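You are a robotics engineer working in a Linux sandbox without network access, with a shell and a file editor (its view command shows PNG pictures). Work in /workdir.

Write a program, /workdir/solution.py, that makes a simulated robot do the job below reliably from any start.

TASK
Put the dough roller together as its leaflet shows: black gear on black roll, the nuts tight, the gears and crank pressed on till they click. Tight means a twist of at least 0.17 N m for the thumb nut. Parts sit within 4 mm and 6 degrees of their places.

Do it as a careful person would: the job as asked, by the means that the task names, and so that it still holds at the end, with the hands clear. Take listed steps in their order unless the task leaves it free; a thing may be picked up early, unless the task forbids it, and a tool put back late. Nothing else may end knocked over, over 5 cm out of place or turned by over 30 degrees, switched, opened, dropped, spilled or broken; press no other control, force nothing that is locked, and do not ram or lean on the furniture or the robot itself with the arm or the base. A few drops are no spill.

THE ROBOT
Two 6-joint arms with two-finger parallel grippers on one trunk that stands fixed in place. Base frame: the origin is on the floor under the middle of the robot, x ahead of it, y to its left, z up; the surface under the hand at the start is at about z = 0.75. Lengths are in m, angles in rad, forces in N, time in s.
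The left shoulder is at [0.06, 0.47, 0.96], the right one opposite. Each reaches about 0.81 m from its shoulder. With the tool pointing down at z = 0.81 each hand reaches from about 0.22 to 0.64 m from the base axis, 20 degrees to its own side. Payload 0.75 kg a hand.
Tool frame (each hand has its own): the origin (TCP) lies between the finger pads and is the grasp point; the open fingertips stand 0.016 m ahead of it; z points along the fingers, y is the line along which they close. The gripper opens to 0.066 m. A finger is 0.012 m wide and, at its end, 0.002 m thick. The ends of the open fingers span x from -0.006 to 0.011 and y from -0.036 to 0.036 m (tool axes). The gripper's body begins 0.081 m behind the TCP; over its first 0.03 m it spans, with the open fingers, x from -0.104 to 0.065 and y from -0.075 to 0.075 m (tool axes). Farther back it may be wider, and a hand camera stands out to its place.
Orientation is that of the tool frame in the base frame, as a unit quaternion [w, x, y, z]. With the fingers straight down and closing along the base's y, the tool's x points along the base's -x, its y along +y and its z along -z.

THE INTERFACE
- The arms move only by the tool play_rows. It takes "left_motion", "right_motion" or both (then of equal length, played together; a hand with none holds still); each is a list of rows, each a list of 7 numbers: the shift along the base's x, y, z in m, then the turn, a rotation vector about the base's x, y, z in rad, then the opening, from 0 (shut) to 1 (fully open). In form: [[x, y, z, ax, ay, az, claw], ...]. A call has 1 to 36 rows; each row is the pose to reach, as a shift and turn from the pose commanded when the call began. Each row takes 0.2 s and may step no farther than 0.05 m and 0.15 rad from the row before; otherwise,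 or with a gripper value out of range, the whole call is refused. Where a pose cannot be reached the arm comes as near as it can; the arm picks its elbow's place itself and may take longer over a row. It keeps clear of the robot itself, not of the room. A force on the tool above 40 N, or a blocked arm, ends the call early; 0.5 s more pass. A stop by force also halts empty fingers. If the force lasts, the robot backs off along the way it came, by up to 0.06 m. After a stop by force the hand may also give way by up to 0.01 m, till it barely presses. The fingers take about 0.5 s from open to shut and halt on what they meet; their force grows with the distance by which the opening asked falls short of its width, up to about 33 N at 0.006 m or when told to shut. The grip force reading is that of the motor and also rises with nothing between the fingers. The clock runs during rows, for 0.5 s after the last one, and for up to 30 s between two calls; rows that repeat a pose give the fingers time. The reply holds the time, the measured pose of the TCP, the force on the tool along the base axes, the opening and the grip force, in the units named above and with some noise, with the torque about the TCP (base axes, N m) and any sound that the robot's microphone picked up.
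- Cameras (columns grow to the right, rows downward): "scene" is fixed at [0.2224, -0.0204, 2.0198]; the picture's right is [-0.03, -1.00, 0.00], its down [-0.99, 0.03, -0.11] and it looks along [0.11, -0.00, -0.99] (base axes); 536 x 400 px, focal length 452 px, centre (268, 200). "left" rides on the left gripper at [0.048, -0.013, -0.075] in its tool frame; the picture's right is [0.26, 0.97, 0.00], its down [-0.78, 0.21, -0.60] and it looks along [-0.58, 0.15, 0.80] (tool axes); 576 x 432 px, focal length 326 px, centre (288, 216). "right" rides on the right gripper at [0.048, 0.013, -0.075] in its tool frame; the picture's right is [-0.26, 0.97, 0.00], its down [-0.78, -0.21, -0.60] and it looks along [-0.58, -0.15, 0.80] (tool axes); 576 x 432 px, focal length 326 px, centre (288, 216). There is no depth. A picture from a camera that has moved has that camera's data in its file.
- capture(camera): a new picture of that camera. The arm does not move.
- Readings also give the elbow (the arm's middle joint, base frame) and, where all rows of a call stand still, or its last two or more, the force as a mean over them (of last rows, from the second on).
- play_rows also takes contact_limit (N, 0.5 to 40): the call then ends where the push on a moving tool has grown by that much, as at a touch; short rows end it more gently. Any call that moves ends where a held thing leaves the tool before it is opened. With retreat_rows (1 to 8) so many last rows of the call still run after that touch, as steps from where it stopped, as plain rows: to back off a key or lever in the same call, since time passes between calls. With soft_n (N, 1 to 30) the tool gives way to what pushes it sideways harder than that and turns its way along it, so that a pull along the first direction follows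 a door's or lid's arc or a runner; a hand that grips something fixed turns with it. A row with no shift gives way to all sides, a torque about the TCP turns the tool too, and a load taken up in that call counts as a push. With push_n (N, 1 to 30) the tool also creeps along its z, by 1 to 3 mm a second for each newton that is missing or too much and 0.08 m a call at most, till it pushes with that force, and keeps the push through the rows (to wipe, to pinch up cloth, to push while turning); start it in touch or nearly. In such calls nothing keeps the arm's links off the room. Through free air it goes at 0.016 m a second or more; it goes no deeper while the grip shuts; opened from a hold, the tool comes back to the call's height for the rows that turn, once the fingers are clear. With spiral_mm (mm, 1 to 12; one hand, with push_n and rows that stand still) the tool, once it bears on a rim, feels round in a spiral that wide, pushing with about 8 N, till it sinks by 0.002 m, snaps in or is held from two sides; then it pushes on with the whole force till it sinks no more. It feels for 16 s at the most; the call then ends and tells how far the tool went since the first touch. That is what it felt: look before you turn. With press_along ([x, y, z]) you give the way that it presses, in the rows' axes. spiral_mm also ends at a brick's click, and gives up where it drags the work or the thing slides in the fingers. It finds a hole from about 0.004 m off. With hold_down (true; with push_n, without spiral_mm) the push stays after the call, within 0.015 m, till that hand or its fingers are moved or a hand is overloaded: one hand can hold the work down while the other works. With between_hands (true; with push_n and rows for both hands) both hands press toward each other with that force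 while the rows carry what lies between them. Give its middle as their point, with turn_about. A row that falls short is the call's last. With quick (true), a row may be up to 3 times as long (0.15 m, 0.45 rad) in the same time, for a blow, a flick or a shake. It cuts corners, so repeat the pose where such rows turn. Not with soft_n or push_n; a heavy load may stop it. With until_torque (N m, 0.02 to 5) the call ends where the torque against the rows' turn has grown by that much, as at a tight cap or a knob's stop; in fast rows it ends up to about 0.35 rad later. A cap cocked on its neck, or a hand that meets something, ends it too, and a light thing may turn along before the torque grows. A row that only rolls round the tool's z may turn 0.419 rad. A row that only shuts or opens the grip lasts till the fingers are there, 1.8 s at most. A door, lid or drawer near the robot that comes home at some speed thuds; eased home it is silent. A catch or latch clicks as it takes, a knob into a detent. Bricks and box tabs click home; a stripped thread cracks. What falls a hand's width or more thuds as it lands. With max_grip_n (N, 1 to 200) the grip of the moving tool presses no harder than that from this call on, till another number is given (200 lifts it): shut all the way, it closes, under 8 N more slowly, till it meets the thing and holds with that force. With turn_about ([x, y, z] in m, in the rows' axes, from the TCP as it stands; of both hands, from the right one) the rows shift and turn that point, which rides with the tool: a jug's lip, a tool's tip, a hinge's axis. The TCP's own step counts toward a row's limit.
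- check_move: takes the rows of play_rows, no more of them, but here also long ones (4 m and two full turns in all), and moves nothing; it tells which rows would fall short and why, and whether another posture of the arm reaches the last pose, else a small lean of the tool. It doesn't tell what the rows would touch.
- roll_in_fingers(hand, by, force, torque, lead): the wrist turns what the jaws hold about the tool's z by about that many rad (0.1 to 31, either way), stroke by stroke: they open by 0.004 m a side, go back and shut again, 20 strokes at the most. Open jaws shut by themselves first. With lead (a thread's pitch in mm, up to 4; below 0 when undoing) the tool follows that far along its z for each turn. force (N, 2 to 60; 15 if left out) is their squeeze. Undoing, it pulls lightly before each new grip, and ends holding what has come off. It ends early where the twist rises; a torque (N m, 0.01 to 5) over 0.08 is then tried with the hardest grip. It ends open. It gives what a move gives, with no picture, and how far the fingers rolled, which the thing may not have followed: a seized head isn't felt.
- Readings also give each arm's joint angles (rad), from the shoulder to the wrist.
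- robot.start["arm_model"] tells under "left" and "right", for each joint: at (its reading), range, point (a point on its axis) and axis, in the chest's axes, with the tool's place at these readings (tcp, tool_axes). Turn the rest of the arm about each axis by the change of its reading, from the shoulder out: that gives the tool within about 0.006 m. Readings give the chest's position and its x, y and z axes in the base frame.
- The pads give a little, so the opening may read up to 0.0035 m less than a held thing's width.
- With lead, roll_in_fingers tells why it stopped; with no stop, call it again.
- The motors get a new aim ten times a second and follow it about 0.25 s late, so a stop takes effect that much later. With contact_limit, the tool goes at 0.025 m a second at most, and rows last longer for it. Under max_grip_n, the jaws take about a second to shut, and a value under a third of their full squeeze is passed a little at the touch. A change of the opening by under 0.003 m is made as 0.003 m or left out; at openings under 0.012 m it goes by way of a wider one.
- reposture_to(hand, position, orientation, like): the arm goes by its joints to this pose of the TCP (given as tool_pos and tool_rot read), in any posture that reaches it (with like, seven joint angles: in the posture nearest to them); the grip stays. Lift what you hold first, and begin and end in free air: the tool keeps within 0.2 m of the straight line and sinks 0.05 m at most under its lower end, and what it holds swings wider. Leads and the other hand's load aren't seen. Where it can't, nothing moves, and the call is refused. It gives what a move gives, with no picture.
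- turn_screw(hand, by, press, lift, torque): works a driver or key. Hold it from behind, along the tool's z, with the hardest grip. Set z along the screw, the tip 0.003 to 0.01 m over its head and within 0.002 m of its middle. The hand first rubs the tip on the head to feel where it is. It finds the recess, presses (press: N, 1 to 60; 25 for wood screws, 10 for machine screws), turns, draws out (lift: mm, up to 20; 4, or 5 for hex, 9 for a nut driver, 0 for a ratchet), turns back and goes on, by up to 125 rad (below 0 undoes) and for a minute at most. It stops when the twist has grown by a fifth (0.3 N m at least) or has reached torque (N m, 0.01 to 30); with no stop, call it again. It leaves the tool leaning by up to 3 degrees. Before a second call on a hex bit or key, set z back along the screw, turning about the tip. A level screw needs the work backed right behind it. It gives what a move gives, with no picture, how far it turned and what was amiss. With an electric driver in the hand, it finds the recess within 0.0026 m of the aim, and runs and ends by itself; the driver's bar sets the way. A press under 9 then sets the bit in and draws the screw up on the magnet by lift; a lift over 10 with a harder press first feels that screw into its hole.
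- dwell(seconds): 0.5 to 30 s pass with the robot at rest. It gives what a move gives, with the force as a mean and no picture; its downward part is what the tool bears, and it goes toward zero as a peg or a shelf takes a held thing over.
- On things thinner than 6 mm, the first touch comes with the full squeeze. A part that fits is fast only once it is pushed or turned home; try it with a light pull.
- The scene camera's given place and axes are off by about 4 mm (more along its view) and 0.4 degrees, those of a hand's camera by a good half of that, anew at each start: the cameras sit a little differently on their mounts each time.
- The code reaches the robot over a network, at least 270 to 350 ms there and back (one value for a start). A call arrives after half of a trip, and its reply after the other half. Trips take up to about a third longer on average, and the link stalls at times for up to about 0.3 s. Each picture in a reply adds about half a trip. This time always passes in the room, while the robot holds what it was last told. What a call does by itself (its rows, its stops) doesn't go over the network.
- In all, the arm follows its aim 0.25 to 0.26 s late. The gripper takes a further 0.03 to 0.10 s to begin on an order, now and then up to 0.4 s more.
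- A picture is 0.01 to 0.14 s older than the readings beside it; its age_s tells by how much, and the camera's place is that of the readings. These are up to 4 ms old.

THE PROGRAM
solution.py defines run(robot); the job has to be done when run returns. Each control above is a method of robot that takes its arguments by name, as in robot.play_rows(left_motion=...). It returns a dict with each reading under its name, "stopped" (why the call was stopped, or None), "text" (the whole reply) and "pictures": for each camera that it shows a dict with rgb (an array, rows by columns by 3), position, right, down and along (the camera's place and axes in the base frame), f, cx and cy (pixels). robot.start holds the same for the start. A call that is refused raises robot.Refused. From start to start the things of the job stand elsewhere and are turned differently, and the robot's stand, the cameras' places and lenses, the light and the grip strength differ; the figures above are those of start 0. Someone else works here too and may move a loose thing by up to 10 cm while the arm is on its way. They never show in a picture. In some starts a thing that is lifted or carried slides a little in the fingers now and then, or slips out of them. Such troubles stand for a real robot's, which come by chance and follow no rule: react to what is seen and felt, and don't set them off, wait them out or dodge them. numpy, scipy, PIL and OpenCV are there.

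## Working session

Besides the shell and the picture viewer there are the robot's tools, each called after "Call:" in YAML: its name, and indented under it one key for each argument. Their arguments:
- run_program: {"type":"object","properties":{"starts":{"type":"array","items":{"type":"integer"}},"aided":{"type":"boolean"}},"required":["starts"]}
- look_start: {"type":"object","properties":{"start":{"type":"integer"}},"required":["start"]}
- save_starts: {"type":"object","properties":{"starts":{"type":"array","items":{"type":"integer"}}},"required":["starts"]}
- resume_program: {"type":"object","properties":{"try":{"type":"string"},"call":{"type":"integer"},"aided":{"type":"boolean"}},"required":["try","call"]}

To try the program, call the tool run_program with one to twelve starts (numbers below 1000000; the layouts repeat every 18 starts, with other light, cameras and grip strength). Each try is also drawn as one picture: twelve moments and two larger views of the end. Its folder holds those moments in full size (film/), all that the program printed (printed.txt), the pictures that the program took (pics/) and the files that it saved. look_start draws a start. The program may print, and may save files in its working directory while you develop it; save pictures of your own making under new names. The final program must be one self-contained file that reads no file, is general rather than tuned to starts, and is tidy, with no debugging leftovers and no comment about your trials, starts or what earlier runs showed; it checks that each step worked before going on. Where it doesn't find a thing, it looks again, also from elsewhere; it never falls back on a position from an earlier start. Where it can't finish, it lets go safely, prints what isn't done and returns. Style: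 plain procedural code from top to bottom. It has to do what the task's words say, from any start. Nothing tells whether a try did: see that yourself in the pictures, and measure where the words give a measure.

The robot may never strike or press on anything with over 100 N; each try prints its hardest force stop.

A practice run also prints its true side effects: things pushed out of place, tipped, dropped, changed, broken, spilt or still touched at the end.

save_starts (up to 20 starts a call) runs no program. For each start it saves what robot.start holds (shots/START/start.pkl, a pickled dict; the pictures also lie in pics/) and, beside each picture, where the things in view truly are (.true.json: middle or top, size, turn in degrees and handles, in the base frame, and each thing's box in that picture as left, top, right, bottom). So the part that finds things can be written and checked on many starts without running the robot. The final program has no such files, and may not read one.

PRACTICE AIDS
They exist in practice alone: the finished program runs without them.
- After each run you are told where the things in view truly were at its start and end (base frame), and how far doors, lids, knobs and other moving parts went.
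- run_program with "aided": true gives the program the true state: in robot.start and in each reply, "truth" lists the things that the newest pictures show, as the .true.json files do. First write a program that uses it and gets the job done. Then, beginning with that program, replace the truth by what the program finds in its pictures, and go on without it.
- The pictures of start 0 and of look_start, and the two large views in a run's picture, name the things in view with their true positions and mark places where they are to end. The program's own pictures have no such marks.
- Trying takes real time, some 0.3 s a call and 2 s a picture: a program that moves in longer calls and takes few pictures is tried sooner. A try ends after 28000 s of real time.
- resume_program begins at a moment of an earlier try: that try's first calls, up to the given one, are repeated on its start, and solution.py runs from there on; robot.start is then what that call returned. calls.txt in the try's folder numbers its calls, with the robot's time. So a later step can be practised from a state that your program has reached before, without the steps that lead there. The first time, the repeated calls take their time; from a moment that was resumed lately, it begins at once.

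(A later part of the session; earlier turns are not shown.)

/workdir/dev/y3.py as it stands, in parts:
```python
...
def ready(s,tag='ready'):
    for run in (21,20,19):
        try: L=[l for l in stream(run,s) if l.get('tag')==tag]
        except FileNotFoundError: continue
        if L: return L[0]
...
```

View /workdir/pics/m.png

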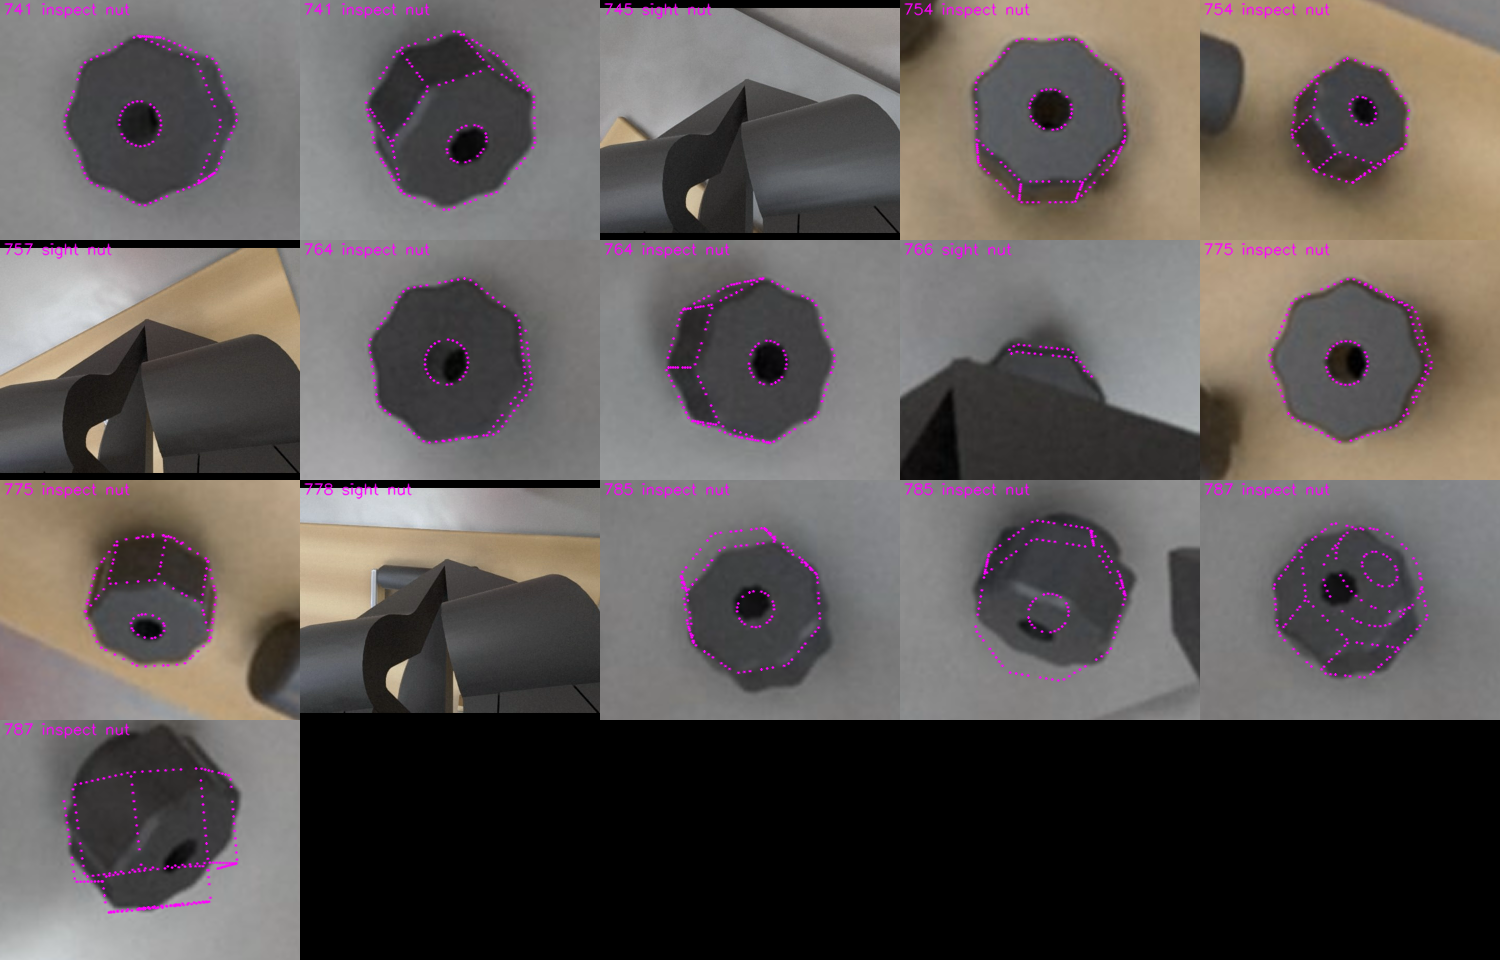

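```bash
cd /workdir && sed -i 's/except FileNotFoundError/except IndexError/' dev/y3.py && python3 dev/y3.py && echo OK
```

```text
 0 | guard [629.  28. 753.] d 0.72 up [-0.  -0.9  0.4] x-to-radial 4 | chute [589. 240. 778.] d 0.58 up [ 0.2 -0.9  0.3] x-to-radial 44
 1 | guard [570. 440. 757.] d 0.51 up [-0.  -1.   0.3] x-to-radial 18 | chute [661. 422. 785.] d 0.60 up [-0.1 -0.8  0.6] x-to-radial 56
 2 | guard [675. 250. 753.] d 0.65 up [ 0.  -0.9  0.4] x-to-radial 80 | chute [567. 329. 801.] d 0.53 up [ 0. -0.  1.] x-to-radial 71
 3 | guard [529. 197. 763.] d 0.54 up [-0.  -0.9  0.5] x-to-radial 42 | chute [389. 168. 781.] d 0.45 up [ 0.  -0.7  0.7] x-to-radial 29
 4 | guard [314. -59. 753.] d 0.59 up [-0.  -0.9  0.4] x-to-radial 2 | chute [610. 285. 773.] d 0.58 up [ 0.1 -0.9  0.4] x-to-radial 34
 5 | guard [592. 381. 757.] d 0.54 up [ 0.  -1.   0.3] x-to-radial 7 | chute [661. 277. 769.] d 0.63 up [ 0.  -1.   0.3] x-to-radial 41
 6 | guard [504. 415. 774.] d 0.45 up [ 0.  -0.6  0.8] x-to-radial 18 | chute [721. 276. 765.] d 0.69 up [-0.  -0.9  0.4] x-to-radial 19
 7 | guard [702. 333. 753.] d 0.66 up [-0.  -0.9  0.4] x-to-radial 88 | chute [630. 168. 765.] d 0.65 up [-0.  -0.9  0.4] x-to-radial 27
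 8 | guard [502. 324. 786.] d 0.47 up [ 0. -0.  1.] x-to-radial 68 | chute [586. 162. 770.] d 0.61 up [-0.  -1.   0.3] x-to-radial 44
 9 | guard [673.  72. 753.] d 0.73 up [ 0.  -0.9  0.4] x-to-radial 69 | chute [694. 276. 769.] d 0.66 up [ 0.  -1.   0.3] x-to-radial 76
10 | guard [518. 397. 757.] d 0.46 up [-0.  -1.   0.3] x-to-radial 39 | chute [665. 243. 782.] d 0.65 up [-0.1 -0.7  0.7] x-to-radial 86
11 | guard [654.  70. 753.] d 0.72 up [ 0.  -0.9  0.4] x-to-radial 28 | chute [616. 384. 775.] d 0.56 up [ 0.2 -0.9  0.4] x-to-radial 17
12 | guard [730. 305. 753.] d 0.69 up [-0.  -0.9  0.4] x-to-radial 78 | chute [704. 172. 770.] d 0.71 up [ 0.  -0.9  0.5] x-to-radial 84
13 | guard [510. 409. 773.] d 0.45 up [-0.  -0.6  0.8] x-to-radial 85 | chute [745. 423. 769.] d 0.69 up [ 0.  -1.   0.3] x-to-radial 36
14 | guard [566. 335. 757.] d 0.52 up [ 0.  -1.   0.3] x-to-radial 18 | chute [654. 290. 775.] d 0.62 up [-0.1 -0.9  0.5] x-to-radial 10
15 | guard [509. 228. 786.] d 0.51 up [ 0. -0.  1.] x-to-radial 60 | chute [671. 227. 770.] d 0.66 up [ 0.  -1.   0.3] x-to-radial 15
16 | guard [325. 103. 753.] d 0.45 up [-0.  -0.9  0.4] x-to-radial 30 | chute [592. 402. 776.] d 0.54 up [-0.2 -0.9  0.4] x-to-radial 71
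17 | guard [354. -10. 753.] d 0.56 up [-0.  -0.9  0.4] x-to-radial 22 | chute [616. -81. 772.] d 0.78 up [ 0.  -0.9  0.5] x-to-radial 39
OK
```

```bash
cd /workdir && wc -l src/*.py
```

```text
   174 src/10_geom.py
    96 src/20_parts.py
   117 src/30_kinematics.py
   335 src/40_vision.py
    79 src/45_calibration.py
   236 src/50_finding.py
   134 src/55_clearance.py
   219 src/60_moving.py
   185 src/65_survey.py
    86 src/70_grasps.py
   167 src/72_planning.py
   228 src/75_handling.py
   291 src/80_fitting.py
   140 src/85_frame.py
   152 src/90_job.py
  2639 total
```

```bash
cd /workdir && cat src/60_moving.py src/70_grasps.py
```

```text
# ---------------------------------------------------------------- moving the arms
# The joints sag under load and stick within a band of friction. Each move aims past its goal by both, and ends with the
# aim back in the middle of the band, so that the arm stays put. What is still missing is learnt as it goes.

SAG = np.array([0, 3.5, 2.2, 12.6, 3.9, 3.4]) * 1e-3
BAND = np.array([2.6, 11, 4, 2.3, 2.6, 2.2]) * 1e-3
BAND_PER_LOAD = np.array([0, 1.23, 0.72, 0.6, 1.5, 0]) * 1e-3
LINK = {}
SOUNDS = []


class Setback(Exception):
    """Something did not go as planned; the step is to be tried again."""


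def call(control, **arguments):
    reply = getattr(LINK['robot'], control)(**arguments)
    take_readings(reply)
    SOUNDS.extend(line for line in reply['text'].split('heard:')[1:])
    return reply


def look(camera):
    return make_view(camera, LINK['robot'].capture(camera=camera)['pictures'][camera])


def tool_of(arm):
    return tool_pose(arm, arm['q'])


def resting_aim(arm, q):
    return q - SAG * gravity_load(arm, q) + arm['trim'].mean(0)


def reposture(arm, aim):
    """Sends the arm by its joints, which also makes its commanded pose known. Returns whether it agreed to go."""
    T = chain(arm, aim)[0]
    x, y, z, w = Rotation.from_matrix(T[:3, :3]).as_quat().tolist()
    try:
        reply = call('reposture_to', hand=arm['hand'], position=T[:3, 3].tolist(), orientation=[w, x, y, z], like=np.insert(aim, 2, 0).tolist())
    except LINK['robot'].Refused:
        return False
    arm['aim'] = None if reply['stopped'] else aim
    if reply['stopped']:
        raise Setback(f"stopped: {reply['stopped']}")
    return True


def take_aim(arm):
    """Makes sure that the arm's commanded pose is known; failing all else, it is taken to be where the arm rests."""
    if arm['aim'] is None and not reposture(arm, resting_aim(arm, arm['q'])):
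        arm['aim'] = resting_aim(arm, arm['q'])


def play(aims, **options):
    """Plays lists of joint aims, one list of equal length for each hand that is to move."""
    for hand in aims:
        take_aim(ARMS[hand])
    hands = list(aims)
    both = np.stack([np.vstack([ARMS[hand]['aim'], aims[hand]]) for hand in hands], 1)
    flanges = np.stack([chain(ARMS[hand], both[:, k])[0] for k, hand in enumerate(hands)], 1)
    rows = []
    for k in range(1, len(both)):
        steps = np.array([difference(a, b) for a, b in zip(flanges[k], flanges[k - 1])])
        pieces = int(max(norm(steps[:, :3]).max() / 0.045, norm(steps[:, 3:]).max() / 0.14)) + 1
        rows += list(np.linspace(both[k - 1], both[k], pieces + 1)[1:])
    for first in range(0, len(rows), 36):
        motions = {}
        for k, hand in enumerate(hands):
            arm, part = ARMS[hand], np.array(rows[first:first + 36])[:, k]
            origin = chain(arm, arm['aim'])[0]
            motions[hand + '_motion'] = [difference(T, origin).tolist() + [arm['claw']] for T in chain(arm, part)[0]]
            arm['aim'] = part[-1]
        reply = call('play_rows', **motions, **options)
        if reply['stopped'] or 'short' in reply['text']:
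            for hand in hands:
                ARMS[hand]['aim'] = None
            break
    return reply


def friction_band(arm, q):
    return BAND + BAND_PER_LOAD * np.abs(gravity_load(arm, q))


def aims_along(arm, qs, hold=2, rest=True):
    """The aims that take the joints through these angles, and the way that each joint goes last."""
    qs = np.reshape(qs, (-1, 6))
    steps = np.diff(np.vstack([arm['q'], qs]), axis=0)
    ways = np.clip(steps * np.sqrt(len(qs)) / 0.0008, -1, 1)
    band = friction_band(arm, qs) + (arm['trim'][1] - arm['trim'][0]) / 2
    aims = resting_aim(arm, qs) + 0.9 * ways * band
    return np.vstack([aims] + [aims[-1]] * hold + [resting_aim(arm, qs[-1])] * rest), ways[-1]


def follow(arm, qs, learning=0.0, hold=2, **options):
    """Moves through some postures, one a row."""
    aims, ways = aims_along(arm, qs, hold)
    reply = play({arm['hand']: aims}, **options)
    if reply['stopped']:
        raise Setback(f"stopped: {reply['stopped']}")
    missing = np.clip(np.reshape(qs, (-1, 6))[-1] - arm['q'], -0.008, 0.008)
    arm['trim'] = np.clip(arm['trim'] + learning * missing * np.array([np.clip(-ways, 0, 1), np.clip(ways, 0, 1)]) ** 2, -0.02, 0.02)
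    return reply


def nearest_posture(arm, tool, like):
    """The posture for a tool pose. A pose that lies just too far is reached with the tool leaning a little."""
    leaning = np.r_[0, 0, 0, unit(np.cross(tool[:3, 2], tool[:3, 3] - arm['shoulder']))]
    for lean in np.arange(0, 0.12, 0.004):
        options = postures(arm, nudged(tool, lean * leaning))[0]
        distances = np.where(options[:, 2] > 0.33, np.abs(options - like).max(1), 9)
        if distances.min() < 0.9:
            return options[distances.argmin()]
    raise Setback('out of reach')


def straight(arm, tool, step, start=None):
    """Postures along the straight way to a tool pose."""
    q = arm['q'] if start is None else start
    origin = tool_pose(arm, q)
    change, qs = difference(tool, origin), []
    count = int(max(norm(change[:3]), 0.15 * norm(change[3:])) / step) + 1
    for share in np.arange(1, count + 1) / count:
        q = nearest_posture(arm, nudged(origin, change * share), q)
        qs.append(q)
    return np.array(qs)


def miss(arm, tool):
    gap = difference(tool, tool_of(arm))
    return max(norm(gap[:3]), 0.08 * norm(gap[3:]))


def glide(arm, tool, step=0.012, within=None):
    """Moves the tool straight through free air and, if asked, corrects till it is within so much of the pose."""
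    follow(arm, straight(arm, tool, step), 0.3)
    for _ in range(4):
        if within is None or miss(arm, tool) < within:
            break
        follow(arm, straight(arm, tool, step), 0.5)


def line_up(arm, tool, point, way, size, within=0.4 * MM):
    """Corrects the tool's pose so that a point riding on it lies true across the way. The light joints, which step more
    finely than the shoulder and the elbow, do it alone where they can."""
    along = np.outer(way, way)
    weights = np.block([[np.eye(3) - 0.8 * along, 0 * along], [0 * along, size * (0.35 * np.eye(3) + 0.65 * along)]])
    for attempt in range(8):
        now = tool_of(arm)
        gap = weights @ lever(now[:3, 3], point) @ difference(tool, now)
        if norm(gap) < within * (1 + 0.1 * attempt):
            break
        for joints in ([0, 3, 4, 5], range(6)):
            J, step = (weights @ jacobian(arm, arm['q'], point))[:, joints], np.zeros(6)
            step[joints] = np.linalg.solve(J.T @ J + 1e-4 * np.eye(len(joints)), J.T @ gap)
            if norm(gap - J @ step[joints]) < 0.8 * within:
                break
        follow(arm, arm['q'] + step, 0.4)
    note('  line_up', attempt, round(norm(gap) * 1000, 2))  #dev


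def run_along(arm, corners):
    """Plays a way between postures in rows, with a gentle start and end. Returns whether the arm got there."""
    qs = np.vstack([joint_line(a, b, 0.02)[1:] for a, b in zip([arm['q']] + corners, corners)])
    tools = chain(arm, np.vstack([arm['q'], qs]))[0]
    lengths = np.maximum.reduce([norm(np.diff(tools[:, :3, 3], axis=0)) / 0.036, np.abs(np.diff(np.vstack([arm['q'], qs]), axis=0)).max(1) / 0.14,
                                 np.linalg.norm(np.diff(tools[:, :3, :3], axis=0), axis=(1, 2)) / 0.18])
    progress = np.cumsum(lengths / np.clip(np.minimum(np.cumsum(lengths), np.cumsum(lengths[::-1])[::-1]) / 2 + 0.3, 0, 1))
    qs = qs[np.unique(np.r_[np.searchsorted(progress, np.arange(1, progress[-1])), len(qs) - 1])]
    stretched = np.abs(qs[:, 4]) < 0.2
    for part in np.split(np.arange(len(qs)), np.flatnonzero(np.diff(stretched)) + 1):
        last = qs[min(part[-1] + stretched[part[0]], len(qs) - 1)]
        if not (stretched[part[0]] and reposture(arm, resting_aim(arm, last))):
            follow(arm, np.vstack([qs[part[:-1]], last]), hold=1)
        if np.abs(arm['q'] - last).max() > 0.06:
            return False
    return True


def travel(arm, goal):
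    """Takes the arm through free air to a posture: in rows or, where they fall short, by its joints."""
    arm['trim'] *= 0.7
    for in_rows in (True, False):
        corners = route(arm, goal, max(arm['width'], arm['claw'] * OPEN))
        if corners is None:
            raise Setback('no free way')
        if in_rows and run_along(arm, corners):
            return
    for a, b in zip([arm['q']] + corners, corners):
        if not all(reposture(arm, resting_aim(arm, q)) for q in joint_line(a, b, 0.5)[1:]):
            raise Setback('the arm finds no way')


def spin(arm, angle, **options):
    """Rolls the tool about its own z with the last joint alone."""
    take_aim(arm)
    axis = chain(arm, arm['aim'])[0][:3, 2]
    rows = [[0, 0, 0] + (axis * a).tolist() + [arm['claw']] for a in np.linspace(0, angle, int(abs(angle) / 0.41) + 2)[1:]]
    reply = call('play_rows', **{arm['hand'] + '_motion': rows}, **options)
    arm['aim'] = None if reply['stopped'] or 'short' in reply['text'] else arm['aim'] + np.eye(6)[5] * angle * arm['side']
    return reply


def set_fingers(arm, width, rows=1, **options):
    arm['claw'] = float(np.clip(width / OPEN, 0, 1))
    take_aim(arm)
    return play({arm['hand']: [arm['aim']] * rows}, **options)


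def parking_posture(arm):
    return postures(arm, pose((0.24, -0.44 * arm['side'], 1.1), np.diag([-1.0, 1, -1])))[0, 0]


def park(arm):
    if not arm['held'] and np.abs(arm['q'] - parking_posture(arm)).max() > 0.2:
        travel(arm, parking_posture(arm))


# ---------------------------------------------------------------- how the parts are held and where they go

def pinch(point, axis, width, bites=(7,), cost=0.0, slack=6, pad=2.5, towards=None, spins=range(0, 360, 15)):
    """Two facing spots on a part, in mm. bites: how far the fingertips may reach past them; slack: the room beside each open finger;
    spins: by how many degrees about the axis the fingers may point away from the direction towards."""
    axis = unit(axis)
    z = np.cross(EX if abs(axis[0]) < 0.9 else EY, axis) if towards is None else towards
    return dict(point=np.array(point) * MM, axis=axis, width=width * MM, bites=np.array(bites) * MM, cost=cost, pad=pad * MM,
                opening=np.clip(width + 2 * slack, 13, 66) * MM, turns=np.c_[np.cross(axis, z), axis, z] @ turns(1, np.radians(spins)))


def across_x(degrees):
    return np.array([0, np.cos(np.radians(degrees)), np.sin(np.radians(degrees))])


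ROLL_PINCHES = [pinch((x, 0, 0), EY, 30, (7, 4), abs(x) / 12, 4) for x in (3, -12, 18)]
GEAR_PINCHES = [pinch((19.5, 0, 0), EY, 20.7, (5, 3), 0, 4), pinch((6, 0, 0), EY, 34, (6,), 1.5, 4), pinch((12.1, 0, 0), EX, 24.2, (7,), 2)]
PINCHES = {
    'frame': [pinch((x, y, 82), EY, 24.8, (8,)) for x in (-70.1, 70.1) for y in (-42.6, 42.6)] + [pinch((x, 0, 58), EX, 15.8, (8,), 0.3) for x in (-70.1, 70.1)],
    'tray': [pinch((x, 60.5, 12), across_x(-5), 4.2, (7, 4), abs(x) / 30, 5) for x in (0, -12, 12, -28, 28)]
            + [pinch((45.5, y, 12), across_x(-5)[[1, 0, 2]], 4.2, (7, 4), abs(y) / 30, 5) for y in (0, -30, 30)],
    'block': [pinch((0, 0, 18), EX, 23, (9, 5)), pinch((0, 22, 9), EX, 23, (6,), 1.2), pinch((0, 0, 13), EZ, 26, (7,), 0.5), pinch((0, 25, 13), EZ, 26, (7,), 1.2)]
             + [pinch((x, 0, 22), EY, 59.2, (4, 2), 1.2) for x in (0, 2)],
    'drive roll': ROLL_PINCHES,
    'idler roll': ROLL_PINCHES,
    'bar': [pinch((0, 0, 15), EX, 12, (4.8, 2.5)), pinch((0, 0, 16), EY, 40, (5, 3), 0.5), pinch((3, 0, 18), EY, 40, (5, 3), 0.7), pinch((0, 0, 10), EZ, 20, (5,), 0.8), pinch((0, 32, 4), EX, 16, (3,), 1.5)],
    'nut': [pinch((0, 0, 11), EY, 24, (7, 4), 0, 5, 0), pinch((0, 0, 8.5), EZ, 17, (6,), 0.8)],
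    'white gear': GEAR_PINCHES,
    'black gear': GEAR_PINCHES,
    'cover': [pinch((1, 0, 106), EY, 11.4, (8, 4), 0.6), pinch((1, 0, 106), EX, 20, (8, 4))]
             + [pinch((-7, y, z), EY, 2.5, (6,), 1.5) for y in (-37.75, 37.75) for z in (4, 50)] + [pinch((0, y, 60), EX, 31.4, (8,), 1.5) for y in (-36, 36)]
             + [pinch((14, y, 55), EY, width, (6,), 1.2, 3) for y, width in ((-31.15, 15.7), (15.4, 47.2))],
    'crank': [pinch((15.5, 0, 0), across_x(a), 19.8, (6, 4), 0, 5) for a in range(0, 180, 15)]
             + [pinch((x, 0, -52), across_x(a), 19.2, (6,), 1.5, 5) for a in range(0, 180, 45) for x in (22, 42)] + [pinch((7.25, 0, -26), EX, 4.5, (4,), 1.5)],
    'guard': [pinch((x, 12, 54), EY, 27.9, (9,), abs(x) / 40) for x in (0, -30, 30)] + [pinch((x, 0, 36), EY, 3.8, (8,), 1) for x in (-42, 42)]
             + [pinch((x, 15, 54), EZ, 4, (5, 2), 0.5 + abs(x) / 60, 4) for x in (0, -44, 44)]
             + [pinch((x, y, z), across_x(a), width, (0, -1.2), cost + abs(x) / 30, 4, towards=across_x(a - 90), spins=(-15, 0, 15))
                for x in (0, -20, 20) for y, z, a, width, cost in ((1.9, 28, 90, 56, 2.5), (7.35, 27.65, 78, 58, 1.5), (11.5, 27.4, 70, 60.8, 1))]
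             + [pinch((49.3 * s, 18.3, 54), EZ, 4, (0,), 3, 4, 3.2, EY, (38, -38)) for s in (1, -1)],
    'chute': [pinch((x, y, 54.2 + 0.522 * (y + 25.2)), EX, 2.5, (4.5, 2.5), abs(y) / 40) for x in (-51.45, 51.45) for y in (-15, 3, 21)]
             + [pinch((x, 0, 12), EY, 3.6, (7,), 1 + abs(x) / 60) for x in (0, -45, 45)]
             + [pinch((0, y, 44.2 + 0.522 * (y + 25.2)), across_x(117.6), 2.7, (7,), 0.5) for y in (-17, 23)]}


def twins_of(shape):
    """The turns that leave a shape looking the same."""
    if shape['round_about'] is not None:
        return poses(np.zeros(3), turns(int(shape['round_about'].argmax()), np.radians(np.arange(0, 360, 15))))
    return poses(np.zeros(3), turns(2, np.radians([0, 180] if shape['twofold'] else [0])))


def grasps_of(shape):
    """All grasps in which the gripper fits round a shape; 'tools' holds the tool's pose in the shape's axes for each twin."""
    if 'grasps' not in shape:
        shape['grasps'], points, known = [], np.vstack([shape['edge'], shape['skin'][::2]]), set()
        for spot in PINCHES[shape['name']]:
            for R in np.vstack([spot['turns'], spot['turns'] * (-1, -1, 1)]):
                for rank, bite in enumerate(spot['bites']):
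                    tools = twins_of(shape) @ pose(spot['point'] - R @ (spot['pad'], 0, TIP - bite), R)
                    keys = {tuple(np.round(tool.ravel() * 2000 + 0.123)) for tool in tools}
                    if not keys & known:
                        known |= keys
                        held = apply(inv(tools[0]), points)
                        if hand_gap(held, spot['width']).min() > -0.0007 and hand_gap(np.vstack([held, held[::3] + 0.015 * EZ]), spot['opening']).min() > 0.0012:
                            shape['grasps'].append(dict(spot, tools=tools, cost=spot['cost'] + 0.3 * rank))
    return shape['grasps']


def seat(name, place, entry, way=-EZ):
    """A part's place in the frame's axes, the way it goes in and how far before its place it first meets something (mm)."""
    return dict(name=name, T=pose(np.array(place) * MM), entry=entry * MM, way=way, thing=None, done=False)


STEPS = ([seat('tray', (0, 0, 11.5), 77)] + [seat('block', (x, 0, 66), 26) for x in (-70.1, 70.1)]
         + [seat('idler roll', (0, 15.5, 84), 20), seat('drive roll', (0, -15.5, 84), 20)] + [seat('bar', (x, 0, 92), 22) for x in (-70.1, 70.1)]
         + [seat('nut', (x, y, 100), 14) for x, y in ((70.1, 44.1), (-70.1, -44.1), (-70.1, 44.1), (70.1, -44.1))]
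         + [seat('black gear', (87, 15.5, 84), 22.5, -EX), seat('white gear', (87, -15.5, 84), 50.5, -EX), seat('cover', (98.6, 0, 11.5), 106),
            seat('crank', (117, -15.5, 84), 20.5, -EX), seat('guard', (0, -46.1, 60.5), 27.5), seat('chute', (0, 46.1, 60.5), 27.5)])
PRESSED = ('black gear', 'white gear', 'crank')
FASTENED = PRESSED + ('nut',)


def frame_pose():
    return things_named('frame')[0]['T']
```

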